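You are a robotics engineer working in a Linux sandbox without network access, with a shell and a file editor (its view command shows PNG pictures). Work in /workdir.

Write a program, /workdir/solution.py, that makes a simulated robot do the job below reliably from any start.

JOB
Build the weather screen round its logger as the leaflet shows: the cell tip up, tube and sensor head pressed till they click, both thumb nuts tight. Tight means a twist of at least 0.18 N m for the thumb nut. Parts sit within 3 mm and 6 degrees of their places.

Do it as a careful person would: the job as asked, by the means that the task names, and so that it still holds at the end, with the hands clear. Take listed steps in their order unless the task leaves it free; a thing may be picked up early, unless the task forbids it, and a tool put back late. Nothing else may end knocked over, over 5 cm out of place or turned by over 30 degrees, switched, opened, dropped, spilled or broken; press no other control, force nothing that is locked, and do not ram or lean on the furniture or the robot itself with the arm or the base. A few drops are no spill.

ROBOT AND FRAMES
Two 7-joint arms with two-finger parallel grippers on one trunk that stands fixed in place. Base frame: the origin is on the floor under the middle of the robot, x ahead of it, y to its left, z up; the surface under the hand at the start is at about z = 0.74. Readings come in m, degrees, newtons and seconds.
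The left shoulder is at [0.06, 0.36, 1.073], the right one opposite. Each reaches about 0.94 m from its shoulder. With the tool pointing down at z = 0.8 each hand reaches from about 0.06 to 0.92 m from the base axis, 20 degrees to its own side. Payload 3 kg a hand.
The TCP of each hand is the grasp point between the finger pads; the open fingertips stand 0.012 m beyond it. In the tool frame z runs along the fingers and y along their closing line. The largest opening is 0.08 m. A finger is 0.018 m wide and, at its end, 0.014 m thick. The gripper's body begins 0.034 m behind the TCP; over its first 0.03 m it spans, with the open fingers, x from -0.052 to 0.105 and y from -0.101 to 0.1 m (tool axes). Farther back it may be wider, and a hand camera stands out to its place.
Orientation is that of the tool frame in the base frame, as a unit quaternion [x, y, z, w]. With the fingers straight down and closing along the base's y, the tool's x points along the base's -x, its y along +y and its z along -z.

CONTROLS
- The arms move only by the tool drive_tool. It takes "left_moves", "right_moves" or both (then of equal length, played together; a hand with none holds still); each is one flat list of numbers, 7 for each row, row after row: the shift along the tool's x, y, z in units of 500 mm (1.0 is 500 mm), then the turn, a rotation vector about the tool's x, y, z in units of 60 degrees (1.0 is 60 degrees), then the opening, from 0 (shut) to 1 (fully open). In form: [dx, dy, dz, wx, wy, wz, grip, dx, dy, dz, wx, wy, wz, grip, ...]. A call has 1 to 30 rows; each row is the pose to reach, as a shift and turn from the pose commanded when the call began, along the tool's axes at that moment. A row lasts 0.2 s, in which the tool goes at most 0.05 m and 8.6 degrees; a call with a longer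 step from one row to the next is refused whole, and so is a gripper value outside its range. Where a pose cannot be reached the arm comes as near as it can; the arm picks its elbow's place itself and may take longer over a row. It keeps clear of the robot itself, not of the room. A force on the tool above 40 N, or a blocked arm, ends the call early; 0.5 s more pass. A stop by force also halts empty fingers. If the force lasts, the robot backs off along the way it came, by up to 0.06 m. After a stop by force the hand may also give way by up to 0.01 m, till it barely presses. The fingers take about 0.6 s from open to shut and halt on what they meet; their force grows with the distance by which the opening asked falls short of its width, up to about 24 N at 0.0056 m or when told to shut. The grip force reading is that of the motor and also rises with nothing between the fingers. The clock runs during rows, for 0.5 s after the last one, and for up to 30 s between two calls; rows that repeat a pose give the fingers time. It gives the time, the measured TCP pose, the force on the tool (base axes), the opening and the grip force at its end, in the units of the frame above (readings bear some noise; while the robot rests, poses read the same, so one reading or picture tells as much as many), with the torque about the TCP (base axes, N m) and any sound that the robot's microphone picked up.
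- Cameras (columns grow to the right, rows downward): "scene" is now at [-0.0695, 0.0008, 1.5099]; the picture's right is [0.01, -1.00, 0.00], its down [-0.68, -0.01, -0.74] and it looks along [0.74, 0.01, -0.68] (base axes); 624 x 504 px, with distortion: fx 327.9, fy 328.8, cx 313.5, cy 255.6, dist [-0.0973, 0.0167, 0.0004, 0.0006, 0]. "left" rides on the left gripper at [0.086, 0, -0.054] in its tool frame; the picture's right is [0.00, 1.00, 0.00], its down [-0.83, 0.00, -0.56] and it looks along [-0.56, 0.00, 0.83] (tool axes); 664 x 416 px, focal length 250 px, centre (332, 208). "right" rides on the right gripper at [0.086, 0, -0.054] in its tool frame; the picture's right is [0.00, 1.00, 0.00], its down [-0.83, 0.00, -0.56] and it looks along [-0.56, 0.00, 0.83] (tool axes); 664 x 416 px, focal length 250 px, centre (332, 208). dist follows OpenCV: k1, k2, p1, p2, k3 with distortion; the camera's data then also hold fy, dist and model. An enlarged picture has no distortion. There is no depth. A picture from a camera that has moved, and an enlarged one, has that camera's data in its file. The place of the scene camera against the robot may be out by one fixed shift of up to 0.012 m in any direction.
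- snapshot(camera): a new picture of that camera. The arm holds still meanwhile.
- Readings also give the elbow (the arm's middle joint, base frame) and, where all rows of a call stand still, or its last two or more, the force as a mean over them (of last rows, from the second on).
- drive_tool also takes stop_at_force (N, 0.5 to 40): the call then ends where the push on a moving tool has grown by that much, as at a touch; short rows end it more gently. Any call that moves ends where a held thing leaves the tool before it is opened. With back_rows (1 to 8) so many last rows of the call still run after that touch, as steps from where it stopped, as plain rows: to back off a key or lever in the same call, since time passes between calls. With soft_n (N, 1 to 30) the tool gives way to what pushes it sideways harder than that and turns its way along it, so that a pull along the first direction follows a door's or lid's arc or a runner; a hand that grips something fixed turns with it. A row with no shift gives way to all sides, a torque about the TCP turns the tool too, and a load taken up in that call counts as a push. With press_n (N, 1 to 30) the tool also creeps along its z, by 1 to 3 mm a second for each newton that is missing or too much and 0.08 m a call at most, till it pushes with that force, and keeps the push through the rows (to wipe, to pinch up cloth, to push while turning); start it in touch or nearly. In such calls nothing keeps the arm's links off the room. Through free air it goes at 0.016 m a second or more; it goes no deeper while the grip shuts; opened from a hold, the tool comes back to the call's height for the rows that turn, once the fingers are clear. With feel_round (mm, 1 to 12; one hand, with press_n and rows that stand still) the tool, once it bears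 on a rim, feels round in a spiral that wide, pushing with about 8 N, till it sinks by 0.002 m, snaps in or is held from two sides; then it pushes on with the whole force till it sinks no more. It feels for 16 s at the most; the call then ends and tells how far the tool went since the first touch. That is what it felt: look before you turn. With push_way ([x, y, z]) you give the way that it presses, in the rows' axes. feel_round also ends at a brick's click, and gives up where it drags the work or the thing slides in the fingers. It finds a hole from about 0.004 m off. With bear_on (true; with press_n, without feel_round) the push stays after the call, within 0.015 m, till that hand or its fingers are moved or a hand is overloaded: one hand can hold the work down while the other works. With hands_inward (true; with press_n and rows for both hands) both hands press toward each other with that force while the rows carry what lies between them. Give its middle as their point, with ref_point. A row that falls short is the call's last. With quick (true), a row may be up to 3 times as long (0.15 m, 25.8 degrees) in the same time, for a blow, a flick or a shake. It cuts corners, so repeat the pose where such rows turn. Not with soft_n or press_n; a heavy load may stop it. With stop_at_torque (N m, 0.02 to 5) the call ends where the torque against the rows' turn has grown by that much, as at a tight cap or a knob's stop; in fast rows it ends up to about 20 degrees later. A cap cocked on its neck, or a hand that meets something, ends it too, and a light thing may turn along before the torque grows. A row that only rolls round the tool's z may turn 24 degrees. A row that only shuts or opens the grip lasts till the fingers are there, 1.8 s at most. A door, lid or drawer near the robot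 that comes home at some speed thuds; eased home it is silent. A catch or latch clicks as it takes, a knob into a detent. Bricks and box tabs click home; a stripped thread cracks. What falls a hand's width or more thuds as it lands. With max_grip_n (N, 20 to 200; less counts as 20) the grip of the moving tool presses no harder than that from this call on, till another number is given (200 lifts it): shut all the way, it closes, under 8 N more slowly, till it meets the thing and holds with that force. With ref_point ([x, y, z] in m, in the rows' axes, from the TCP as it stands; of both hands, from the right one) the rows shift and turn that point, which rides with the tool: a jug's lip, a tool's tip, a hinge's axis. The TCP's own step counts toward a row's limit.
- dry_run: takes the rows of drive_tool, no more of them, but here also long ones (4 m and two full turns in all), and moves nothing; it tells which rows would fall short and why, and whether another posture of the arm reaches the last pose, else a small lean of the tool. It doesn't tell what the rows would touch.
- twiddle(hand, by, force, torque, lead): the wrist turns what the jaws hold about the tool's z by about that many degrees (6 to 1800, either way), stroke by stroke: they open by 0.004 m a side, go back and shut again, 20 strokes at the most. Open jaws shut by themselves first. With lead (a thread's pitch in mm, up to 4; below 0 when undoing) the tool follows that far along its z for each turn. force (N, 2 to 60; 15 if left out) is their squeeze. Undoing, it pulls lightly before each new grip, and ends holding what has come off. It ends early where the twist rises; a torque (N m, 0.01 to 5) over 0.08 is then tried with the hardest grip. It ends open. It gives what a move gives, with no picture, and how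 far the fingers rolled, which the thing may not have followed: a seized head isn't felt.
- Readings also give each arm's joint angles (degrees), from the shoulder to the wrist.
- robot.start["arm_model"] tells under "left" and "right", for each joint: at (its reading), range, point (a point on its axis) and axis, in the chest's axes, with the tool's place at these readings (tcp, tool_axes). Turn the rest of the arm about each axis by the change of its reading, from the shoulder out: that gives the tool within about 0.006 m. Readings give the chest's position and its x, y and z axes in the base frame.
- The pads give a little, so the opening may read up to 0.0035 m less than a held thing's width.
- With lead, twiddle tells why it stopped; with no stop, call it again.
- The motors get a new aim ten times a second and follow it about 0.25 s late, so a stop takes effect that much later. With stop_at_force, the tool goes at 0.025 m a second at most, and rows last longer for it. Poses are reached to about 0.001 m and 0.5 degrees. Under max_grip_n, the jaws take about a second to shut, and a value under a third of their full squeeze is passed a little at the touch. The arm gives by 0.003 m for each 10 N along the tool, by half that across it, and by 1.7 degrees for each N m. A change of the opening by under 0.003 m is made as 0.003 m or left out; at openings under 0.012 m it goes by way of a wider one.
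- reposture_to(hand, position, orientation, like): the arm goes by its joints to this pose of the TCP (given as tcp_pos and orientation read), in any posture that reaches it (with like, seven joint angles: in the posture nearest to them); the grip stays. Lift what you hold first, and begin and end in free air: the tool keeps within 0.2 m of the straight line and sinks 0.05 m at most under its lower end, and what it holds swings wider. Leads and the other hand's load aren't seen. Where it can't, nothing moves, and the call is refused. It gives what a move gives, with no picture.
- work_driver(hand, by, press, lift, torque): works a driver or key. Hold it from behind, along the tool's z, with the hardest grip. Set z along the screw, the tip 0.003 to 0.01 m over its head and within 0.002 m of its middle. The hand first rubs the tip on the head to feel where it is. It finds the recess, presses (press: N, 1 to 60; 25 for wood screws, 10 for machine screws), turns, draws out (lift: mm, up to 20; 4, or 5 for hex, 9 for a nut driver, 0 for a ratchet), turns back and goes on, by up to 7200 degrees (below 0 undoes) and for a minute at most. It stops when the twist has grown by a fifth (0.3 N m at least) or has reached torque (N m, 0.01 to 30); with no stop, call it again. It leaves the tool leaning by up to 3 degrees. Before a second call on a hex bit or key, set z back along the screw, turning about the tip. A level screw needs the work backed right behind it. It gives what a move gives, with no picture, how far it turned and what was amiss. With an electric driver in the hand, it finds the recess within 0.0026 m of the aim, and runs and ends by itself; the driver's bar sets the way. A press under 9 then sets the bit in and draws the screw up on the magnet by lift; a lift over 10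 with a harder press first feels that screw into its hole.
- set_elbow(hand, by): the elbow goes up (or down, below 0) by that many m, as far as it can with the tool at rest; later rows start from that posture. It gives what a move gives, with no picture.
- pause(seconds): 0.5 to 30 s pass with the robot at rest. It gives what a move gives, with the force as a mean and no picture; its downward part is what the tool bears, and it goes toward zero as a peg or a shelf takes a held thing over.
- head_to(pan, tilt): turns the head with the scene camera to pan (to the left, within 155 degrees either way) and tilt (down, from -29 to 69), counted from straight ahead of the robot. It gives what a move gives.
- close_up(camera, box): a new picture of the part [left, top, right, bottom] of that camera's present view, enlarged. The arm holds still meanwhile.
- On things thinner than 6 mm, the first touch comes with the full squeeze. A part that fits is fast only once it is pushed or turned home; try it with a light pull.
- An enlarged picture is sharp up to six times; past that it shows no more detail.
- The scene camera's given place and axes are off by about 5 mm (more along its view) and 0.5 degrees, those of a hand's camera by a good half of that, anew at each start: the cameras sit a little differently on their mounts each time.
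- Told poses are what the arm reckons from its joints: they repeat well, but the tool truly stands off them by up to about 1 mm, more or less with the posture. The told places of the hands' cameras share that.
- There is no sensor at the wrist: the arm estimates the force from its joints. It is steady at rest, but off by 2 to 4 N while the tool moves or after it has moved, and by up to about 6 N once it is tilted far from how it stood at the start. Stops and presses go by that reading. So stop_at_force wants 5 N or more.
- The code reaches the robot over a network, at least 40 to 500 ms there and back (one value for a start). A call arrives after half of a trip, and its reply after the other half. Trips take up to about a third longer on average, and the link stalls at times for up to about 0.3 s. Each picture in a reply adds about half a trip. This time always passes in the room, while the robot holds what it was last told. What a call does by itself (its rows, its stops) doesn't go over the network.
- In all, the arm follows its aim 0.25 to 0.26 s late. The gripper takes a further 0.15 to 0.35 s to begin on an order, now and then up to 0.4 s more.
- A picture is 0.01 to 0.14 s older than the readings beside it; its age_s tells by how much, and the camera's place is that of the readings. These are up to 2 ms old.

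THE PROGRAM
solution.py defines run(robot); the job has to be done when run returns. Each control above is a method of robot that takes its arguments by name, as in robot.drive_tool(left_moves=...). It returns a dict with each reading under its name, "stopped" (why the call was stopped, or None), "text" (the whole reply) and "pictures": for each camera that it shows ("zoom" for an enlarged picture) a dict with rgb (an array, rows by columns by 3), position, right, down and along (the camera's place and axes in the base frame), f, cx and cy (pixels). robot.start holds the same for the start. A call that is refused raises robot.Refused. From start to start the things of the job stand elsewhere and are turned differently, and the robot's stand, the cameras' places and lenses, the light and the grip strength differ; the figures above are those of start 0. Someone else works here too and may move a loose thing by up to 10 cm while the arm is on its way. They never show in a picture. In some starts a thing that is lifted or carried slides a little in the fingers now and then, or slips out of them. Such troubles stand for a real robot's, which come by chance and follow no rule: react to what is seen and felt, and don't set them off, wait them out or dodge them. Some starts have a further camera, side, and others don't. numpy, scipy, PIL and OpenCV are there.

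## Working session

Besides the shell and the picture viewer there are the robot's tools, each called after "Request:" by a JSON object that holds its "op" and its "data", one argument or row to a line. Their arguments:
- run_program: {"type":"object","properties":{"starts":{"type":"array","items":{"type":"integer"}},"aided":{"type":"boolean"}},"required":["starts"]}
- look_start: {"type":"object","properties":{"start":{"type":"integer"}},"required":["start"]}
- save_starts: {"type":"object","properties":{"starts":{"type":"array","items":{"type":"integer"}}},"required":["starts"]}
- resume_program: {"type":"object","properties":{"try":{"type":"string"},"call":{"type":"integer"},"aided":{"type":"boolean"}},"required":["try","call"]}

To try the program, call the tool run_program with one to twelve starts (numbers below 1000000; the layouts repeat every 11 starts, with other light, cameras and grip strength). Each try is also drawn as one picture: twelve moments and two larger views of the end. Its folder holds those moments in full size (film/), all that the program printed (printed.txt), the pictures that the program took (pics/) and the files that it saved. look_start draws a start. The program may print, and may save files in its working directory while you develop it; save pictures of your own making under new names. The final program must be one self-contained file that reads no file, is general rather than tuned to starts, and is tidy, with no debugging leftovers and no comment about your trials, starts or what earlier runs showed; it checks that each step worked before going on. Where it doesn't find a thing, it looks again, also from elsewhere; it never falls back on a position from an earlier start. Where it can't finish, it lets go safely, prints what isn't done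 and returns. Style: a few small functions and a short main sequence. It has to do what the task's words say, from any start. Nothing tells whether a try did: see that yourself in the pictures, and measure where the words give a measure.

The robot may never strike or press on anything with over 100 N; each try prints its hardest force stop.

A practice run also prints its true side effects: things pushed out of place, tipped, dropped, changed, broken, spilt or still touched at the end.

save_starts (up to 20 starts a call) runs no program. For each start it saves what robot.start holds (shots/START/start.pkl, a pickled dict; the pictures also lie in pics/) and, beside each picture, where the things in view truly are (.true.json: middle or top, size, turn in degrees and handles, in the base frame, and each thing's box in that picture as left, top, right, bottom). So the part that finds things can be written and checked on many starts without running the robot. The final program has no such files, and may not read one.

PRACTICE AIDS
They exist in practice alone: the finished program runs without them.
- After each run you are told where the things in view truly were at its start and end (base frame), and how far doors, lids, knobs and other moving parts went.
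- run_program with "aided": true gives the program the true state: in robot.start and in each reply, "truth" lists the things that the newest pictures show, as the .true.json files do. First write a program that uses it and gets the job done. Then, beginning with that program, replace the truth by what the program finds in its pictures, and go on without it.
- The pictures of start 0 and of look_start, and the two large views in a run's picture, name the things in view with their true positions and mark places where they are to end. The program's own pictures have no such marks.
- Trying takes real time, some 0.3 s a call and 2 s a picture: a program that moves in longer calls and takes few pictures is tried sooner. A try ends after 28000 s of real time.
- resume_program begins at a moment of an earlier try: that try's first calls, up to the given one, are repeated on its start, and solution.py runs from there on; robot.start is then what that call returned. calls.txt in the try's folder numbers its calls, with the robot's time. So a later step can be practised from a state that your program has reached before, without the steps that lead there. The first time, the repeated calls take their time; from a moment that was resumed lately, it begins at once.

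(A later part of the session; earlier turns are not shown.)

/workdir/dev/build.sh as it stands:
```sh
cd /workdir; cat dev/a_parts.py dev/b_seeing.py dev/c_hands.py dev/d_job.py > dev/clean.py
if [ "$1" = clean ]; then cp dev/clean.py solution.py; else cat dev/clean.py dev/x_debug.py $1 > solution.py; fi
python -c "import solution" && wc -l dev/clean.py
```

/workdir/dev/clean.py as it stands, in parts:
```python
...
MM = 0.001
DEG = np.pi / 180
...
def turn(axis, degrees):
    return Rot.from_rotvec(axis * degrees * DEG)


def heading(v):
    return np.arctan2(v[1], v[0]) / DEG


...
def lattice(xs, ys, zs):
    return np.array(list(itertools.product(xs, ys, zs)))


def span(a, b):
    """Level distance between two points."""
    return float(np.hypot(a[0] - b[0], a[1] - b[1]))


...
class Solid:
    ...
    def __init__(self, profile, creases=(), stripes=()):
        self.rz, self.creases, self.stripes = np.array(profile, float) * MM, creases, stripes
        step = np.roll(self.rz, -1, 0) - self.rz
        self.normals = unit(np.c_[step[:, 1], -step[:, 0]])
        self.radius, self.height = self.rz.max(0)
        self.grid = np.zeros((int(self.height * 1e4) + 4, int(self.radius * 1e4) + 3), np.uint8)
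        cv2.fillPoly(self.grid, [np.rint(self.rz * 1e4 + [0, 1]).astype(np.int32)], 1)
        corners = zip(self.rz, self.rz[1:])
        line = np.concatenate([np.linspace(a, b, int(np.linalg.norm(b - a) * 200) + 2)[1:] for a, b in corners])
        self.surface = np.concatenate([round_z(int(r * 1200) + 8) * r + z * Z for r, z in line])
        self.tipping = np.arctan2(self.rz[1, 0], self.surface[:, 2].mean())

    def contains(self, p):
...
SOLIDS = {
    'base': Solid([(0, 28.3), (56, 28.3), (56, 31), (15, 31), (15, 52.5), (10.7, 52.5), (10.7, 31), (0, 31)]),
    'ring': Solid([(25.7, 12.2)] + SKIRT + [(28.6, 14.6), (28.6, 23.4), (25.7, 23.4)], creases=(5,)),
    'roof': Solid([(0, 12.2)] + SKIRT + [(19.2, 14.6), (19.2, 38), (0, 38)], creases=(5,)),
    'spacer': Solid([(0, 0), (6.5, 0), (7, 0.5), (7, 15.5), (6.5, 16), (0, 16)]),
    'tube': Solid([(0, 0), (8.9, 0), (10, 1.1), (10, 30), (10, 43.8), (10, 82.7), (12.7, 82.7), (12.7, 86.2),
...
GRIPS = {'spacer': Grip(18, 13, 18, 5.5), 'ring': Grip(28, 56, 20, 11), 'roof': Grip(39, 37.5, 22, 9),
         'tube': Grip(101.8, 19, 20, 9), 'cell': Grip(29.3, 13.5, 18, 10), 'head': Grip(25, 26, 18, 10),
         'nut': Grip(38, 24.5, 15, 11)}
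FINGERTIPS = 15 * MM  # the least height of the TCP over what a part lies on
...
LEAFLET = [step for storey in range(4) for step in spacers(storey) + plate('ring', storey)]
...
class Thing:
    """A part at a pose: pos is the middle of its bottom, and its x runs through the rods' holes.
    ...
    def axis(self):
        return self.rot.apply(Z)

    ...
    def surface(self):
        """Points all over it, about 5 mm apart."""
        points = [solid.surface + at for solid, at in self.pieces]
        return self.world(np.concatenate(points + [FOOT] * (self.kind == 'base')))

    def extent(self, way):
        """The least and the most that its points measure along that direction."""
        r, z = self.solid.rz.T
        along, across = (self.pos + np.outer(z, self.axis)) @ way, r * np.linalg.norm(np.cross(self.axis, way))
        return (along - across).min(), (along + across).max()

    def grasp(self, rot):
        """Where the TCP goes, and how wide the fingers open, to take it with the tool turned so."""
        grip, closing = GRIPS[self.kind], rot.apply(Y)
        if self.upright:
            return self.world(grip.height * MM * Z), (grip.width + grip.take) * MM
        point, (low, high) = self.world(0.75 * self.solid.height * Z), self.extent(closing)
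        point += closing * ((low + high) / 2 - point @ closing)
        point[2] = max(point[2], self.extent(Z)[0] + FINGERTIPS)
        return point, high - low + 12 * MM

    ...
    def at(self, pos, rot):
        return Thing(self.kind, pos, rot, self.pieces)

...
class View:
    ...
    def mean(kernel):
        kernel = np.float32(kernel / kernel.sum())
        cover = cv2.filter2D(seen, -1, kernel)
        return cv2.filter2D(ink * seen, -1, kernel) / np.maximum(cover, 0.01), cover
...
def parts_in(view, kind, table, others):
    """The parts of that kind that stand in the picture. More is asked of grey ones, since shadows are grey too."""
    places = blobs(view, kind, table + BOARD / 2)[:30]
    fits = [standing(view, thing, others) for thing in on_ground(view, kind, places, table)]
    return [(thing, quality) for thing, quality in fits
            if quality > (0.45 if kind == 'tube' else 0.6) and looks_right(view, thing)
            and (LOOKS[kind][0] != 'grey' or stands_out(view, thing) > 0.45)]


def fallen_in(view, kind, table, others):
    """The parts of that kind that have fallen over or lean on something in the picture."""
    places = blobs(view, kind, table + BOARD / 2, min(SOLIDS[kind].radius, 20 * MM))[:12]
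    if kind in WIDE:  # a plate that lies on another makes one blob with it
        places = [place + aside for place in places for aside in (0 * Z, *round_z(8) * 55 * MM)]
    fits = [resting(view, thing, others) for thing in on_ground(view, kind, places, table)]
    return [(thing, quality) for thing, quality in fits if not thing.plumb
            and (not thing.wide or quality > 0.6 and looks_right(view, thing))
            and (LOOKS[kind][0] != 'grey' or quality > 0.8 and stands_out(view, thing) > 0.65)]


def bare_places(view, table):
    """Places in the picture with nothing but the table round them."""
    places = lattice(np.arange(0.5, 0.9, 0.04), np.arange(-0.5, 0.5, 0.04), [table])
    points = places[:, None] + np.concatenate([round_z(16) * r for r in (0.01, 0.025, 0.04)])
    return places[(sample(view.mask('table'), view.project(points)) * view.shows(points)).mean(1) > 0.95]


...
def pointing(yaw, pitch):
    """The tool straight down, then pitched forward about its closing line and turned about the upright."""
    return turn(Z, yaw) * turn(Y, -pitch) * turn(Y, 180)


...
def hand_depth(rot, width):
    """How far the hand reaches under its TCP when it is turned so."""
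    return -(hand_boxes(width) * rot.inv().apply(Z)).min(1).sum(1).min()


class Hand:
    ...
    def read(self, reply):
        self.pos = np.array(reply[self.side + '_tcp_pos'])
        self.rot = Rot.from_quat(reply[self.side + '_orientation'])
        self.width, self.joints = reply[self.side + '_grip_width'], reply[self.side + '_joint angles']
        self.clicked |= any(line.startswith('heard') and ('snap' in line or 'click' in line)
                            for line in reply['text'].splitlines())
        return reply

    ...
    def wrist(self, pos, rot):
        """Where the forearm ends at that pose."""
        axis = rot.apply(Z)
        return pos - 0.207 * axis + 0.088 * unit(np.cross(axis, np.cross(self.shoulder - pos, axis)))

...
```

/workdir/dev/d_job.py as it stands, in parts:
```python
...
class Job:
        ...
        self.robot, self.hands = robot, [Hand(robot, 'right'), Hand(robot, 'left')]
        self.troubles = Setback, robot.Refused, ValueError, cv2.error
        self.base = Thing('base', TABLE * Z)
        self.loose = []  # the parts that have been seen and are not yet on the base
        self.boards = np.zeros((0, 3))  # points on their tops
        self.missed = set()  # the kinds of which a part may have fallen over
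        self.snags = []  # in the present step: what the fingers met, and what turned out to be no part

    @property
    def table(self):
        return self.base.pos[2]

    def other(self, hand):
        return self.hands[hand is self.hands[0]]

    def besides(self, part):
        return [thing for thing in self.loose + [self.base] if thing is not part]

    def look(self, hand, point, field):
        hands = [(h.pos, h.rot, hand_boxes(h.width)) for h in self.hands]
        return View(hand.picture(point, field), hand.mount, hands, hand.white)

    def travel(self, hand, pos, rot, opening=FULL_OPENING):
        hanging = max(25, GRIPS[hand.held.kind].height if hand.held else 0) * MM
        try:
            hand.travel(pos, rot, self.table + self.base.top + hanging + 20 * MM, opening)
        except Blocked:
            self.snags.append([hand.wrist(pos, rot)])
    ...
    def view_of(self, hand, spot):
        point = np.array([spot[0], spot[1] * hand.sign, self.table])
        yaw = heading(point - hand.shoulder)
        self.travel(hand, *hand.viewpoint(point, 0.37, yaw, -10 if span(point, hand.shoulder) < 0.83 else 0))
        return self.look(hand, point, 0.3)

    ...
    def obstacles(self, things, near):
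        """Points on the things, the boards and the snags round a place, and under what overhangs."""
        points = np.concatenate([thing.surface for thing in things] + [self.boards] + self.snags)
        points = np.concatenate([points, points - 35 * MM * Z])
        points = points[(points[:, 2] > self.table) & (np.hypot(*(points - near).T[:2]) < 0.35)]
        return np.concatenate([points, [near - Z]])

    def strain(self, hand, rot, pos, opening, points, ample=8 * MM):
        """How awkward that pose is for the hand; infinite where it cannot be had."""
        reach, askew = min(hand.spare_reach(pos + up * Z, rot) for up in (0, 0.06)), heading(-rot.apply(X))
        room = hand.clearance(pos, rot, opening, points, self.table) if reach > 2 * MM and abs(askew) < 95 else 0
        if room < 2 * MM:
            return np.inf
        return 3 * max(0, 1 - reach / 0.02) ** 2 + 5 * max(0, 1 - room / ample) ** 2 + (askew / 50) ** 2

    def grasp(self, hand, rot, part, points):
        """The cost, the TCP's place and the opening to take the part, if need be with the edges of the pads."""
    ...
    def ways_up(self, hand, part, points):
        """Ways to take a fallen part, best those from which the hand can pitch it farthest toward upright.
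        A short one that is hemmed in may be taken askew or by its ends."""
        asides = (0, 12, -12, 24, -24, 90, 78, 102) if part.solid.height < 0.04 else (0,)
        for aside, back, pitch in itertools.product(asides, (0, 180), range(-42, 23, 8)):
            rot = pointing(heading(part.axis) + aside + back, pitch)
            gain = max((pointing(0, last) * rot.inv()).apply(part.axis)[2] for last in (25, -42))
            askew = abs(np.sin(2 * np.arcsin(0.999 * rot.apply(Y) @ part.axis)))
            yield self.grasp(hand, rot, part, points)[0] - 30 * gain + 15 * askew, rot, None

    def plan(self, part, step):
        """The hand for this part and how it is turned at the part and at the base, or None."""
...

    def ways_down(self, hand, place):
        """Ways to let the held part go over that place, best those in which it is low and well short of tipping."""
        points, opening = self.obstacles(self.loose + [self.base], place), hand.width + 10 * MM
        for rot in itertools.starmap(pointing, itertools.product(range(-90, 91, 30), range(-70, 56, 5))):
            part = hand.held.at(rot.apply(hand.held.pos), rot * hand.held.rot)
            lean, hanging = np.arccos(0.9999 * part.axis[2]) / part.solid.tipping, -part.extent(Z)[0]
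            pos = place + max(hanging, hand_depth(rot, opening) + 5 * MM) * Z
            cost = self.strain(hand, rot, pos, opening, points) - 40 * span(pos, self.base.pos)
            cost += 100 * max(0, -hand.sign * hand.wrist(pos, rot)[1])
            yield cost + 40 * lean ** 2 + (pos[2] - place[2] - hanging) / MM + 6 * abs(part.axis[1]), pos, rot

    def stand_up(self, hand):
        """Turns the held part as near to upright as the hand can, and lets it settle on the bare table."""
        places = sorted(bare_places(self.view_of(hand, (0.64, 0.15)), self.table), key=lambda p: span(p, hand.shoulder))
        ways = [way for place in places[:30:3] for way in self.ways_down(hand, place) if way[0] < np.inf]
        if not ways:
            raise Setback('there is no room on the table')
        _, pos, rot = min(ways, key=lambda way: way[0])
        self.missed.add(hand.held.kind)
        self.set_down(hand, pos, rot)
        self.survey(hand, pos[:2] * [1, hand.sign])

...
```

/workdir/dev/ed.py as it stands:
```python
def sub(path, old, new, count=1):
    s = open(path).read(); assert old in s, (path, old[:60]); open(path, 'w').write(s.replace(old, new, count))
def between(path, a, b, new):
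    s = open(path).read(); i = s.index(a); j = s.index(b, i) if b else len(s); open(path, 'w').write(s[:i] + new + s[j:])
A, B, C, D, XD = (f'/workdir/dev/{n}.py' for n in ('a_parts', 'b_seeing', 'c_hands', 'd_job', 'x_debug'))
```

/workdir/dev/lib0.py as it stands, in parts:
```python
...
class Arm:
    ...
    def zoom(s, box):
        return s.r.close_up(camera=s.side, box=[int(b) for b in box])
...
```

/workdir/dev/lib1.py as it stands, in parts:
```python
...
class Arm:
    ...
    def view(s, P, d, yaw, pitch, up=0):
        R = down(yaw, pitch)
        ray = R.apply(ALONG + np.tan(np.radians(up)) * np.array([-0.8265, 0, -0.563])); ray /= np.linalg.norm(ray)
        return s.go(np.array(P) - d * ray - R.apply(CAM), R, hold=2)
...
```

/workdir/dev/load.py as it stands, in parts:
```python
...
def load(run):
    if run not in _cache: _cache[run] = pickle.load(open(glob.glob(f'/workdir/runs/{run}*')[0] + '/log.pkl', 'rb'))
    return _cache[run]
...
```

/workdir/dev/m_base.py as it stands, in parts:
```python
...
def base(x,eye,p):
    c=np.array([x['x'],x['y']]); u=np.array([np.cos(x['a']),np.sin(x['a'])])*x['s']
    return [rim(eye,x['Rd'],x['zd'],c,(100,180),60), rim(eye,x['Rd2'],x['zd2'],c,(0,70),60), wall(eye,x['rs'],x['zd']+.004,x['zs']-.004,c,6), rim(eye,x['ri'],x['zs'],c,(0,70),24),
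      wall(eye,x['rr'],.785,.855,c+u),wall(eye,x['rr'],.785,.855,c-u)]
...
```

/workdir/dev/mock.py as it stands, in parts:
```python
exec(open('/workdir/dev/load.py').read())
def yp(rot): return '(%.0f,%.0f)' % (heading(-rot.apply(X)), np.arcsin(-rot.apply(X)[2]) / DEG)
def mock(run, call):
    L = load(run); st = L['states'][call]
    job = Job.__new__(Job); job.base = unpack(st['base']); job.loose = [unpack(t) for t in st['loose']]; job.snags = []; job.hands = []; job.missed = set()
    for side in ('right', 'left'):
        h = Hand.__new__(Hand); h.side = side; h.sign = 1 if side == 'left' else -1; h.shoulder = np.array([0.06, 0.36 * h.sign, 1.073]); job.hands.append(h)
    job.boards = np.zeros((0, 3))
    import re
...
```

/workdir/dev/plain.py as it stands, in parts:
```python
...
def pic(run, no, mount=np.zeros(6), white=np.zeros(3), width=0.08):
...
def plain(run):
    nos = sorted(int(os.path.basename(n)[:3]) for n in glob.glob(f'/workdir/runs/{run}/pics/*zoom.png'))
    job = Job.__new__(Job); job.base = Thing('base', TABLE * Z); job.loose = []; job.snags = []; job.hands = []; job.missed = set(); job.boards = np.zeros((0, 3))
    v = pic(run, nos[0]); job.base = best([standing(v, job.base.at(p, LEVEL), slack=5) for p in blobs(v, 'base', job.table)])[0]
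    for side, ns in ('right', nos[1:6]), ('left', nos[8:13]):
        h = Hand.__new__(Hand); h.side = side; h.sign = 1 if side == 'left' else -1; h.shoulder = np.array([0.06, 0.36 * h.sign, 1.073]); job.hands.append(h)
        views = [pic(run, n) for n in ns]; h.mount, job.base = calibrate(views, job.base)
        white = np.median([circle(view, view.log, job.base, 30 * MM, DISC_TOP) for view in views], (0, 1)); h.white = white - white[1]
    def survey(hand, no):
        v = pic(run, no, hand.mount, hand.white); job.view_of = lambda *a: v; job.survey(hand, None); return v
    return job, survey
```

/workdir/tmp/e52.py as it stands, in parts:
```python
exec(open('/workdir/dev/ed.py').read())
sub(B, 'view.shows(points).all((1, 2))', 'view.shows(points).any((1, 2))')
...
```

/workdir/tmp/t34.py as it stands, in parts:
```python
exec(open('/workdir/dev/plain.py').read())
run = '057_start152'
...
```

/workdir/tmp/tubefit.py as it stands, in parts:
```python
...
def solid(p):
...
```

View /workdir/tmp/a.png

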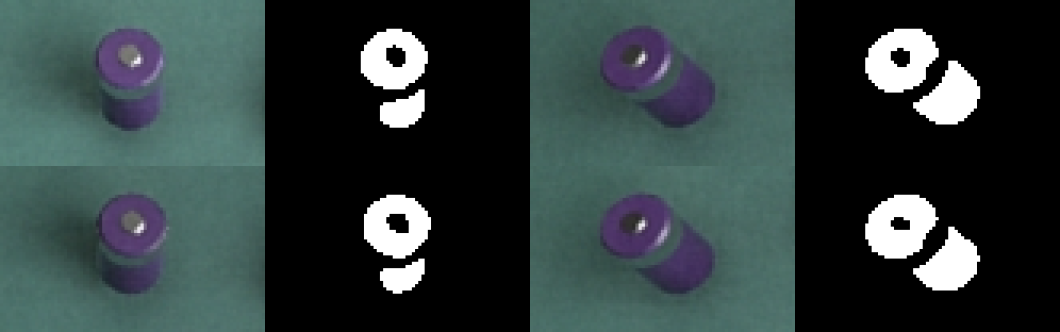

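```bash
cd /workdir && cat > tmp/e1.py <<'EOF'
exec(open('/workdir/dev/ed.py').read())
sub(A, '''        grip, closing = GRIPS[self.kind], rot.apply(Y)
''', '''        grip, closing, along = GRIPS[self.kind], rot.apply(Y), rot.apply(Z)
''')
sub(A, '''        point[2] = max(point[2], self.extent(Z)[0] + FINGERTIPS)
''', '''        point += along / along[2] * max(self.extent(Z)[0] + FINGERTIPS - point[2], 0)
''')
sub(B, "if quality > (0.45 if kind == 'tube' else 0.6) and", "if quality > (0.45 if kind in ('tube', 'cell') else 0.6) and")
sub(B, '''def fallen_in(view, kind, table, others):
''', '''def raised(view, thing, table):
    """The thing, brought along the line of sight till none of it lies under the table."""
    sight = view.eye - thing.pos
    return thing.at(thing.pos + sight / sight[2] * max(table - thing.extent(Z)[0], 0), thing.rot)


def fallen_in(view, kind, table, others):
''')
sub(B, "    return [(thing, quality) for thing, quality in fits if not thing.plumb\n", "    return [(raised(view, thing, table), quality) for thing, quality in fits if not thing.plumb\n")
sub(D, '''            gain = max((pointing(0, last) * rot.inv()).apply(part.axis)[2] for last in (25, -42))
''', '''            lean = min(part.at(part.pos, pointing(0, last) * rot.inv() * part.rot).lean for last in (28, -50))
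''')
sub(D, "[0] - 30 * gain + 15 * askew, rot, None", "[0] + lean / 2 + 15 * askew, rot, None")
sub(A, '''    @property
    def upright(self):
        return self.axis[2] > 0.9

    @property
    def plumb(self):
        return self.axis[2] > 0.998
''', '''    @property
    def lean(self):
        return np.arccos(np.clip(self.axis[2], -1, 1)) / DEG

    @property
    def upright(self):
        return self.lean < 26

    @property
    def plumb(self):
        return self.lean < 3.6
''')
sub(A, "self.surface[:, 2].mean())\n", "self.surface[:, 2].mean()) / DEG\n")
between(D, '    def ways_down(self, hand, place):', '    def stand_up', '''    def ways_down(self, hand, place):
        """Ways to let the held part go over that place: best low and well short of tipping, or else on its side
        so that a better hold can be had."""
        points, opening = self.obstacles(self.loose + [self.base], place), hand.width + 10 * MM
        flat = min(range(-44, 23, 2), key=lambda pitch: abs(pointing(0, pitch).apply(hand.held.axis)[2]))
        for yaw, pitch in itertools.product(range(-90, 91, 30), range(-70, 56, 2)):
            rot = pointing(yaw, pitch)
            hanging, depth = -hand.part_at(0 * Z, rot).extent(Z)[0], hand_depth(rot, opening) + 5 * MM
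            pos = place + max(hanging, depth) * Z
            part, cost = hand.part_at(pos, rot), self.strain(hand, rot, pos, opening, points)
            cost += 100 * max(0, -hand.sign * hand.wrist(pos, rot)[1]) - 40 * span(pos, self.base.pos)
            if pitch == flat and cost < np.inf:
                yield cost + 35 + min(way[0] for way in self.ways_up(hand, part, points)), pos, rot
            yield cost + 80 * (part.lean / part.solid.tipping) ** 4 + 2 * max(depth - hanging, 0) / MM, pos, rot

''')
EOF
python tmp/e1.py; cat > tmp/t35.py <<'EOF'
exec(open('/workdir/dev/plain.py').read())
rng = np.random.default_rng(int(sys.argv[1]))
for start in sys.argv[2:]:
    run = f'057_start{start}'
    job, survey = plain(run)
    nos = sorted(int(os.path.basename(n)[:3]) for n in glob.glob(f'/workdir/runs/{run}/pics/*zoom.png'))
    views = [survey(job.hands[h], n) for h, n in zip([0, 0, 1, 1], [nos[6], nos[7], nos[13], nos[14]])]
    grid = lattice(np.arange(0.62, 0.87, 0.04), np.arange(-0.34, 0.0, 0.04), [job.table])
    loose0 = list(job.loose); pieces0 = list(job.base.pieces)
    for k in 13, 13, 13, 14, 18, 18, 12, 4:
        step = LEAFLET[k]; job.base.pieces = pieces0 + [(SOLIDS[s.kind], np.array([s.x, 0, s.home]) * MM) for s in LEAFLET[:k]]
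        job.loose = list(loose0)
        for s in LEAFLET[:k + 1]:
            src = min((t for t in job.loose if t.kind == s.kind), key=lambda t: span(t.pos, job.base.pos)); job.loose.remove(src)
        pts = np.concatenate([t.surface for t in job.loose + [job.base]] + [job.boards])
        free = [p for p in grid if np.hypot(*(pts - p).T[:2]).min() > 0.042]
        while True:
            p = src.pos + (job.base.pos - src.pos) * rng.uniform(0, .7) + rng.normal(0, 0.03, 3); p[2] = job.table
            if np.hypot(*(pts - p).T[:2]).min() > 0.01 + src.solid.height / 2: break
        rot = turn(Z, rng.uniform(0, 360)) * turn(Y, 90)
        part = Thing(step.kind, p + src.solid.radius * Z - rot.apply(Z) * src.solid.height / 2, rot)
        line = f'{start} {step.kind}'; t0 = time.time()
        for _ in range(4):
            job.loose.append(part); plan = job.plan(part, step); job.loose.remove(part)
            if not plan: line += ' NOPLAN'; break
            hand, here, _ = plan
            cost, pos, opening = job.grasp(hand, here, part, job.obstacles(job.besides(part), part.pos))
            hand.pos, hand.rot, hand.width = pos - 2 * MM * Z, here, GRIPS[step.kind].width * MM; hand.part = part
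            places = sorted([q * [1, -hand.sign, 1] for q in free], key=lambda p: span(p, hand.shoulder))
            ways = [way for place in places[:30:3] for way in job.ways_down(hand, place) if way[0] < np.inf]
            c, hand.pos, hand.rot = min(ways, key=lambda w: w[0]); part = hand.part
            line += f' | {yp(here)}>{yp(hand.rot)} @{hand.pos[0]*100:.0f},{hand.pos[1]*100:.0f} lean {part.lean:.0f} drop {(part.extent(Z)[0] - job.table) * 1000:.0f}'
            if part.lean < 50: break
        print(line, '%.0fs' % (time.time() - t0), len(free), flush=True)
EOF
cat > tmp/e2.py <<'EOF'
exec(open('/workdir/dev/ed.py').read())
sub(C, '''    @property
    def part(self):
        return self.held.at(self.pos + self.rot.apply(self.held.pos), self.rot * self.held.rot)
''', '''    def part_at(self, pos, rot):
        """The held part with the tool at that pose."""
        return self.held.at(pos + rot.apply(self.held.pos), rot * self.held.rot)

    @property
    def part(self):
        return self.part_at(self.pos, self.rot)
''')
EOF
python tmp/e2.py; python -c "
exec(open('/workdir/dev/load.py').read()); print({k: round(s.tipping) for k, s in SOLIDS.items()})"
(OMP_NUM_THREADS=1 python tmp/t35.py 1 152 154 156 > tmp/o1.txt 2>&1 &  OMP_NUM_THREADS=1 python tmp/t35.py 2 153 158 161 > tmp/o2.txt 2>&1; wait); cat tmp/o1.txt tmp/o2.txt
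```

```text
{'base': 60, 'ring': 79, 'roof': 77, 'spacer': 38, 'tube': 10, 'cell': 27, 'head': 48, 'nut': 18}
152 cell | (-68,22)>(-90,-50) @82,-26 lean 18 drop 0 6s 12
152 cell | (10,-18)>(90,-18) @82,-26 lean 90 drop 5 | (-90,22)>(-90,-52) @82,-26 lean 16 drop 0 11s 12
152 cell | (-71,14)>(-0,14) @82,-26 lean 90 drop 5 | (-0,22)>(-90,-52) @82,-26 lean 16 drop -0 13s 12
152 head | (-86,22)>(-90,-48) @82,-26 lean 20 drop 0 7s 12
152 nut | (-38,-18)>(90,-18) @82,-26 lean 90 drop 5 | (-66,22)>(-90,-54) @82,-26 lean 14 drop 0 15s 19
152 nut | (-11,-10)>(-90,-10) @82,-26 lean 90 drop 5 | (90,22)>(-90,-54) @82,-26 lean 14 drop 0 16s 19
152 tube | (4,14)>(-90,-70) @82,-26 lean 6 drop 0 3s 12
152 spacer | (-77,-34)>(30,28) @82,-26 lean 28 drop 2 3s 12
154 cell | (-50,-26)>(-90,-26) @62,-10 lean 90 drop 5 | (-78,-42)>(-0,32) @62,-10 lean 16 drop 2 6s 5
154 cell | (88,6)>(30,6) @62,-10 lean 90 drop 5 | (30,-18)>(30,-18) @62,-10 lean 90 drop 1 | (30,-18)>(-90,-18) @62,-10 lean 90 drop 5 | (-90,-42)>(-0,32) @62,-10 lean 16 drop 2 11s 5
154 cell | (-63,-10)>(30,-10) @62,-10 lean 90 drop 5 | (30,-18)>(30,-18) @62,-10 lean 90 drop 1 | (30,-18)>(-90,-18) @62,-10 lean 90 drop 5 | (-90,-42)>(-0,32) @62,-10 lean 16 drop 2 11s 5
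154 head | (-9,-2)>(-0,0) @62,-10 lean 90 drop 4 | (-90,-42)>(-0,28) @62,-10 lean 20 drop 0 4s 5
154 nut | (-68,-42)>(-0,38) @86,-26 lean 10 drop 11 6s 19
154 nut | (-28,-2)>(-0,-2) @82,-22 lean 90 drop 4 | (0,22)>(-90,-56) @82,-22 lean 12 drop 0 22s 19
154 tube NOPLAN 0s 5
154 spacer | (4,14)>(-0,14) @62,-10 lean 90 drop 5 | (0,22)>(-90,-44) @62,-10 lean 24 drop 0 5s 5
156 cell | (-84,14)>(-0,14) @74,-26 lean 90 drop 5 | (-12,22)>(-90,-50) @62,-10 lean 18 drop 0 9s 8
156 cell | (-48,14)>(-90,-62) @62,-10 lean 14 drop 12 4s 8
156 cell | (-24,-10)>(-60,-10) @74,-26 lean 90 drop 5 | (-60,-42)>(-0,32) @62,-10 lean 16 drop 2 6s 8
156 head | (72,-18)>(-60,-18) @74,-26 lean 90 drop 5 | (-60,-42)>(-0,24) @74,-26 lean 24 drop -0 5s 8
156 nut | (68,-2)>(-0,-2) @78,-26 lean 90 drop 4 | (-0,22)>(-60,-58) @74,-26 lean 10 drop 0 18s 20
156 nut | (76,22)>(-30,22) @74,-26 lean 90 drop 5 | (-54,-42)>(-0,38) @82,-26 lean 10 drop 11 15s 20
156 tube NOPLAN 0s 8
156 spacer | (-56,-34)>(-0,0) @74,-26 lean 90 drop 2 | (-90,14)>(-90,-60) @62,-10 lean 16 drop 16 4s 8
153 cell | (-42,6)>(-30,6) @78,-18 lean 90 drop 5 | (48,22)>(-90,-48) @62,-10 lean 20 drop 0 7s 9
153 cell | (57,14)>(-0,14) @62,-10 lean 90 drop 5 | (-0,22)>(-90,-48) @62,-10 lean 20 drop 0 7s 9
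153 cell | (-28,14)>(-0,14) @62,-10 lean 90 drop 5 | (-0,22)>(-90,-48) @62,-10 lean 20 drop 0 6s 9
153 head | (55,-10)>(-30,-10) @78,-18 lean 90 drop 5 | (-18,-10)>(-30,-10) @78,-18 lean 90 drop 1 | (-30,-18)>(-60,-18) @78,-18 lean 90 drop 5 | (-60,-34)>(-0,28) @62,-10 lean 28 drop 0 12s 9
153 nut | (-65,22)>(-0,22) @78,-26 lean 90 drop 5 | (-0,22)>(-90,-54) @78,-26 lean 14 drop 0 16s 18
153 nut | (38,6)>(-90,6) @78,-26 lean 90 drop 5 | (90,22)>(-90,-54) @78,-26 lean 14 drop 0 15s 18
153 tube NOPLAN 0s 9
153 spacer | (-2,22)>(-90,-46) @62,-10 lean 22 drop 0 2s 9
158 cell | (41,6)>(-0,6) @62,-10 lean 90 drop 5 | (24,22)>(-90,-48) @62,-10 lean 20 drop 0 7s 7
158 cell | (53,-2)>(30,-2) @62,-10 lean 90 drop 4 | (30,-18)>(-90,-18) @62,-10 lean 90 drop 0 | (-90,-34)>(-0,38) @62,-10 lean 18 drop 16 9s 7
158 cell | (-86,14)>(30,14) @62,-10 lean 90 drop 5 | (18,22)>(-90,-48) @62,-10 lean 20 drop 0 9s 7
158 head | (-14,-2)>(30,-2) @62,-10 lean 90 drop 4 | (30,-10)>(30,-10) @62,-10 lean 90 drop 0 | (30,-18)>(-90,-18) @62,-10 lean 90 drop 5 | (-90,-42)>(-0,28) @62,-10 lean 20 drop 0 12s 7
158 nut | (-90,22)>(-90,-60) @82,-14 lean 8 drop 3 10s 20
158 nut | (33,14)>(-90,-68) @82,-14 lean 8 drop 11 10s 20
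158 tube NOPLAN 0s 7
158 spacer | (82,6)>(60,6) @62,-10 lean 90 drop 5 | (-18,22)>(-90,-44) @62,-10 lean 24 drop 0 5s 7
161 cell NOPLAN 0s 7
161 cell | (74,-26)>(-0,46) @62,-6 lean 18 drop 32 2s 7
161 cell | (-62,22)>(-0,22) @62,-6 lean 90 drop 5 | (-0,22)>(-0,22) @62,-6 lean 90 drop 2 | (-0,22)>(-0,22) @62,-6 lean 90 drop 5 | (-0,22)>(-0,22) @62,-6 lean 90 drop 2 12s 7
161 head | (11,-18)>(-0,34) @62,-6 lean 40 drop 13 2s 7
161 nut | (-10,-10)>(-90,-10) @78,-26 lean 90 drop 5 | (90,22)>(-90,-60) @82,-22 lean 8 drop 3 15s 20
161 nut | (-53,-26)>(60,-26) @78,-26 lean 90 drop 5 | (-42,22)>(-90,-60) @82,-22 lean 8 drop 3 13s 20
161 tube NOPLAN 0s 7
161 spacer | (16,6)>(30,6) @62,-6 lean 90 drop 5 | (30,-18)>(-90,-18) @62,-6 lean 90 drop 1 | (-90,-34)>(-0,28) @62,-6 lean 28 drop 2 5s 7
```

```bash
cd /workdir && cat > tmp/e1.py <<'EOF'
exec(open('/workdir/dev/ed.py').read())
sub(D, '''            part, cost = hand.part_at(pos, rot), self.strain(hand, rot, pos, opening, points)
''', '''            part, cost = hand.part_at(place + hanging * Z, rot), self.strain(hand, rot, pos, opening, points)
''')
sub(D, '''        places = sorted(bare_places(self.view_of(hand, (0.64, 0.15)), self.table), key=lambda p: span(p, hand.shoulder))
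        ways = [way for place in places[:30:3] for way in self.ways_down(hand, place) if way[0] < np.inf]
''', '''        places = bare_places(self.view_of(hand, (0.64, 0.15)), self.table)
        places = places[::1 + len(places) // 24]
        ways = [way for place in places for way in self.ways_down(hand, place) if way[0] < np.inf]
''')
T = '/workdir/tmp/t35.py'
sub(T, "np.arange(0.62, 0.87, 0.04), np.arange(-0.34, 0.0, 0.04)", "np.arange(0.58, 0.87, 0.04), np.arange(-0.38, 0.07, 0.04)")
sub(T, "places = sorted([q * [1, -hand.sign, 1] for q in free], key=lambda p: span(p, hand.shoulder))", "places = free[::1 + len(free) // 24]")
sub(T, "places[:30:3]", "places")
sub(T, "line += ' NOPLAN'", "line += f' NOPLAN {part.middle * 1000} {heading(part.axis):.0f}'")
EOF
python tmp/e1.py; cat > tmp/t36.py <<'EOF'
exec(open('/workdir/dev/plain.py').read())
for run, no in ('057_start152', 416), ('057_start160', 239):
    job, survey = plain(run); R = job.hands[0]
    print(np.rint(bare_places(pic(run, no, R.mount, R.white, 0.014), job.table)[:, :2] * 100).astype(int).tolist())
EOF
python tmp/t36.py
(OMP_NUM_THREADS=1 python tmp/t35.py 1 152 154 156 > tmp/o1.txt 2>&1 &  OMP_NUM_THREADS=1 python tmp/t35.py 2 153 158 161 > tmp/o2.txt 2>&1; wait); cat tmp/o1.txt tmp/o2.txt
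```

```text
[[62, -14], [62, -10], [62, -6], [62, -2], [62, 2], [62, 6], [66, -10], [66, -6], [66, -2], [66, 2], [66, 6], [70, -14], [70, 10], [78, -30], [78, -26], [78, -22], [82, -30], [82, -26], [86, -30]]
[[62, -6], [62, -2], [62, 2], [62, 6], [66, -6], [66, -2], [66, 2], [70, -6], [74, -30], [78, -30]]
Still running in the background as job /tmp/bash_jobs.1000/76eabb6a33bc (pid 12476).
```

```bash
sleep 60; cd /workdir; cat tmp/o1.txt tmp/o2.txt
```

```text
152 cell | (-68,22)>(-90,-52) @58,6 lean 16 drop 1 29s 20
152 cell | (10,-18)>(90,-18) @82,-30 lean 90 drop 5 | (-90,22)>(-90,-54) @58,6 lean 14 drop 2 51s 20
152 cell | (-71,14)>(-90,-60) @58,6 lean 16 drop 10 32s 20
152 head | (-86,22)>(-90,-48) @82,-26 lean 20 drop 0 31s 20
152 nut | (-38,-18)>(90,-18) @82,-26 lean 90 drop 5 | (-66,22)>(-90,-60) @58,2 lean 8 drop 3 36s 27
152 nut | (-11,-10)>(90,-10) @82,-26 lean 90 drop 5 | (-90,22)>(-90,-60) @58,2 lean 8 drop 3 36s 27
152 tube | (4,14)>(-90,-70) @82,-26 lean 6 drop 0 13s 20
152 spacer | (-77,-34)>(-30,28) @86,-30 lean 28 drop 2 11s 20
154 cell | (-50,-26)>(-30,-26) @58,6 lean 90 drop 5 | (-18,-34)>(-0,38) @58,6 lean 18 drop 15 27s 13
154 cell | (88,6)>(90,6) @58,6 lean 90 drop 5 | (-90,22)>(60,-54) @58,6 lean 14 drop 2 38s 13
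154 cell | (-63,-10)>(-30,-10) @58,6 lean 90 drop 5 | (-30,-34)>(-0,38) @58,6 lean 18 drop 15 27s 13
154 head | (-9,-2)>(-90,-44) @58,6 lean 90 drop 5 | (0,22)>(60,-50) @58,6 lean 18 drop 0 30s 13
154 nut | (-68,-42)>(-0,38) @86,-26 lean 10 drop 11 13s 27
154 nut | (-28,-2)>(-0,-2) @82,-26 lean 90 drop 4 | (0,22)>(-90,-60) @58,2 lean 8 drop 2 44s 27
154 tube NOPLAN [ 957.8 -348.3  753.1] -33 0s 13
154 spacer | (4,14)>(-90,-52) @58,6 lean 24 drop 7 15s 13
156 cell | (-84,14)>(-90,-64) @58,-6 lean 17 drop 14 22s 17
156 cell | (-48,14)>(-90,-60) @58,-6 lean 16 drop 10 21s 17
156 cell | (-24,-10)>(-60,-10) @74,-26 lean 90 drop 5 | (-60,-42)>(-0,32) @58,6 lean 16 drop 2 29s 17
156 head | (72,-18)>(-60,-18) @74,-26 lean 90 drop 5 | (-60,-42)>(-0,28) @58,6 lean 20 drop 0 28s 17
156 nut | (68,-2)>(-0,-2) @82,-26 lean 90 drop 4 | (-0,22)>(-60,-58) @74,-26 lean 10 drop 0 40s 29
153 cell | (-42,6)>(-30,6) @58,-2 lean 90 drop 5 | (48,22)>(90,-52) @58,2 lean 16 drop 0 33s 17
153 cell | (57,14)>(-0,14) @58,6 lean 90 drop 5 | (-0,22)>(90,-54) @58,6 lean 14 drop 2 32s 17
153 cell | (-28,14)>(-0,14) @58,6 lean 90 drop 5 | (-0,22)>(90,-54) @58,6 lean 14 drop 2 33s 17
153 head | (55,-10)>(90,-10) @58,6 lean 90 drop 5 | (-78,22)>(60,-48) @58,6 lean 20 drop 0 28s 17
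153 nut | (-65,22)>(90,-58) @58,2 lean 10 drop 1 18s 26
153 nut | (38,6)>(-90,6) @82,-22 lean 90 drop 5 | (90,22)>(90,-58) @58,2 lean 10 drop 0 32s 26
153 tube NOPLAN [ 790.1 -155.2  752.8] 16 0s 17
153 spacer | (-2,22)>(-90,-50) @58,-2 lean 18 drop 0 13s 16
158 cell | (41,6)>(-0,6) @58,6 lean 90 drop 5 | (24,22)>(60,-54) @58,6 lean 14 drop 2 32s 15
158 cell | (53,-2)>(90,-2) @58,6 lean 90 drop 4 | (90,-42)>(-0,32) @58,6 lean 16 drop 2 22s 15
158 cell | (-86,14)>(-0,14) @58,6 lean 90 drop 5 | (-12,22)>(60,-54) @58,6 lean 14 drop 2 36s 15
158 head | (-14,-2)>(90,-2) @58,6 lean 90 drop 4 | (90,-42)>(-0,28) @58,6 lean 20 drop 0 23s 15
158 nut | (-90,22)>(-90,-60) @82,-14 lean 8 drop 3 19s 28
158 nut | (33,14)>(-90,-68) @82,-14 lean 8 drop 11 21s 28
158 tube NOPLAN [ 960.3 -284.2  752.5] 95 0s 15
158 spacer | (82,6)>(30,6) @58,6 lean 90 drop 5 | (-48,22)>(60,-48) @58,6 lean 20 drop 0 27s 15
161 cell NOPLAN [836.2 -94.5 747.8] 167 0s 15
161 cell | (74,-26)>(-60,-26) @78,-30 lean 90 drop 5 | (-60,-34)>(60,38) @78,-30 lean 18 drop 15 19s 15
161 cell | (-62,22)>(-90,-48) @58,-6 lean 20 drop 0 16s 15
161 head | (11,-18)>(-90,-18) @78,-30 lean 90 drop 5 | (-78,-42)>(-0,24) @78,-30 lean 24 drop -0 18s 15
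161 nut | (-10,-10)>(90,-10) @78,-30 lean 90 drop 5 | (-90,22)>(-90,-58) @82,-26 lean 10 drop 0 32s 28
161 nut | (-53,-26)>(60,-26) @78,-30 lean 90 drop 5 | (-42,22)>(-90,-58) @82,-26 lean 10 drop 0 28s 28
161 tube NOPLAN [863.7 -92.8 753.3] 48 0s 15
161 spacer | (16,6)>(90,6) @78,-30 lean 90 drop 5 | (-90,22)>(-90,-48) @58,-2 lean 20 drop 0 24s 15
```

```bash
cd /workdir && cat > tmp/e1.py <<'EOF'
exec(open('/workdir/dev/ed.py').read())
between(D, '    def ways_down(self, hand, place):', '    def stand_up', '''    def ways_down(self, hand, place):
        """Ways to let the held part go over that place: best low and well short of tipping, or else on its side
        so that a better hold can be had."""
        points, opening = self.obstacles(self.loose + [self.base], place), hand.width + 10 * MM
        leans = {pitch: hand.part_at(place, pointing(0, pitch)).lean for pitch in range(-70, 56, 2)}
        flat = min(range(-44, 23, 2), key=lambda pitch: abs(leans[pitch] - 90))
        steep = [pitch for pitch, lean in leans.items() if lean < hand.held.solid.tipping]
        for yaw, pitch in itertools.product(range(-90, 91, 30), [flat] + steep):
            rot = pointing(yaw, pitch)
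            hanging, depth = -hand.part_at(0 * Z, rot).extent(Z)[0], hand_depth(rot, opening) + 5 * MM
            pos, part = place + max(hanging, depth) * Z, hand.part_at(place + hanging * Z, rot)
            cost = self.strain(hand, rot, pos, opening, points) - 40 * span(pos, self.base.pos)
            cost += 100 * max(0, -hand.sign * hand.wrist(pos, rot)[1])
            if pitch != flat:
                yield cost + 80 * (part.lean / part.solid.tipping) ** 4 + 3 * max(depth - hanging, 0) / MM, pos, rot
            elif cost < np.inf:
                yield cost + 35 + min(60, *(way[0] for way in self.ways_up(hand, part, points))), pos, rot

''')
EOF
python tmp/e1.py; for f in runs/0[345]*/log.txt; do case $f in runs/056*|runs/055*|runs/04[0-2]*|runs/04[7-9]*|runs/045*) continue;; esac; grep -B1 -H "SETBACK.*slipped" $f | cut -c6-190; done | head -70; cat dev/r7.py
```

```text
034_start57/log.txt- 309.5    #173 right [ 696.3 -158.8  922.5] w 0.0 F [-0.7, 0.2, 0.6] ['heard: thud, thud', 'stopped in row 4 (right hand): the held thing left the tool; the commande
034_start57/log.txt: 309.5 SETBACK the spacer slipped out of the fingers call 173
034_start62/log.txt- 562.2    #391 right [ 859.  -217.1  940.8] w 0.0 F [0.5, 0.3, -1.5] ['stopped in row 5 (right hand): the held thing left the tool; the commanded pose is now the mea
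034_start62/log.txt: 562.2 SETBACK the roof slipped out of the fingers call 391
034_start63/log.txt- 653.9    #445 right [ 891.2 -393.6  817.5] w 0.0 F [-2.6, 0.9, -1.3] ['stopped in row 4 (right hand): the held thing left the tool; the commanded pose is now the me
034_start63/log.txt: 653.9 SETBACK the nut slipped out of the fingers call 445
034_start66/log.txt- 473.6    #273 left [670.8 380.5 805.6] w 0.0 F [-2.0, 1.1, -0.4] ['stopped in row 1 (left hand): the held thing left the tool; the commanded pose is now the measure
034_start66/log.txt: 473.6 SETBACK the ring slipped out of the fingers call 273

034_start66/log.txt- 565.4    #320 right [ 878.8 -410.8  880.1] w 0.0 F [-0.5, -0.8, 0.5] ['stopped in row 4 (right hand): the held thing left the tool; the commanded pose is now the me
034_start66/log.txt: 565.4 SETBACK the tube slipped out of the fingers call 320

034_start66/log.txt- 809.5    #460 right [ 805.1 -225.6  941.2] w 0.0 F [0.0, -0.9, 0.8] ['stopped in row 5 (right hand): the held thing left the tool; the commanded pose is now the mea
034_start66/log.txt: 809.5 SETBACK the roof slipped out of the fingers call 460
039_start76/log.txt- 700.9    #471 right [ 899.  -368.3  817.9] w 0.0 F [0.1, 1.0, -0.9] ['stopped in row 4 (right hand): the held thing left the tool; the commanded pose is now the mea
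039_start76/log.txt: 700.9 SETBACK the nut slipped out of the fingers call 471
044_start84/log.txt- 373.4    #219 left [688.  368.9 798.3] w 29.5 F [0.3, -0.5, -0.6] ['stopped in row 4 (left hand): the held thing left the tool; the commanded pose is now the measur
044_start84/log.txt: 375.2 SETBACK the ring slipped out of the fingers call 220
044_start86/log.txt- 322.1    #212 left [708.8 147.5 924.7] w 0.0 F [0.5, 0.8, -0.6] ['heard: thud', 'stopped in row 5 (left hand): the held thing left the tool; the commanded pose is n
044_start86/log.txt: 322.1 SETBACK the ring slipped out of the fingers call 212

044_start86/log.txt- 463.4    #297 left [848.8 377.9 798.8] w 46.2 F [-0.8, 1.3, -1.8] ['stopped in row 4 (left hand): the held thing left the tool; the commanded pose is now the measur
044_start86/log.txt: 465.0 SETBACK the ring slipped out of the fingers call 298
044_start92/log.txt- 372.8    #212 left [878.1 330.8 798.8] w 36.7 F [0.4, -1.8, -0.1] ['stopped in row 4 (left hand): the held thing left the tool; the commanded pose is now the measur
044_start92/log.txt: 374.6 SETBACK the ring slipped out of the fingers call 213
054_start147/log.txt- 331.9    #211 left [808.6 154.7 925.1] w 0.0 F [-0.4, -0.5, 0.7] ['heard: thud', 'stopped in row 5 (left hand): the held thing left the tool; the commanded pose is
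054_start147/log.txt: 331.9 SETBACK the ring slipped out of the fingers call 211

054_start147/log.txt- 803.7    #470 right [ 843.4 -359.5  815.8] w 0.0 F [-0.2, -1.7, -1.4] ['stopped in row 4 (right hand): the held thing left the tool; the commanded pose is now the 
054_start147/log.txt: 803.7 SETBACK the nut slipped out of the fingers call 470
def _run(robot):
    job = Job(robot); job.get_ready(False)
    rng = np.random.default_rng(int(abs(job.base.pos[0]) * 1e7))
    fetch = job.fetch; first = [False]
    def dropping(step):
        hand, rot = fetch(step)
        if not first[0]: return hand, rot
        first[0] = False; mode = rng.choice(3, p=[0.5, 0.35, 0.15]); goal = job.base.seat(step, 156 + GRIPS[step.kind].height).pos
        if mode: hand.move(hand.pos + (goal - hand.pos) * Z)
        if mode == 2: hand.move(hand.pos + (goal - hand.pos) * rng.uniform(0.1, 0.5))
        hand.grip(hand.width + 0.01); robot.pause(seconds=2)
        raise Setback(f'DROP {step.kind} {mode}')
    job.fetch = dropping
    global ATTEMPTS; ATTEMPTS = 3
    for k in 12, 13, 14, 18:
        first[0] = k != 12 or rng.uniform() < 0.5
        try: job.persist(partial(job.do, job.fit, LEAFLET[k])); print('ok', LEAFLET[k].kind, end='; ')
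        except Setback as e:
            print('FAILED', LEAFLET[k].kind, end='; '); job.stand_clear(); job.missed.clear()
            if k == 12: break
    job.stand_clear()
```

```bash
cd /workdir && sh dev/build.sh dev/r7.py
```

```text
1324 dev/clean.py
```

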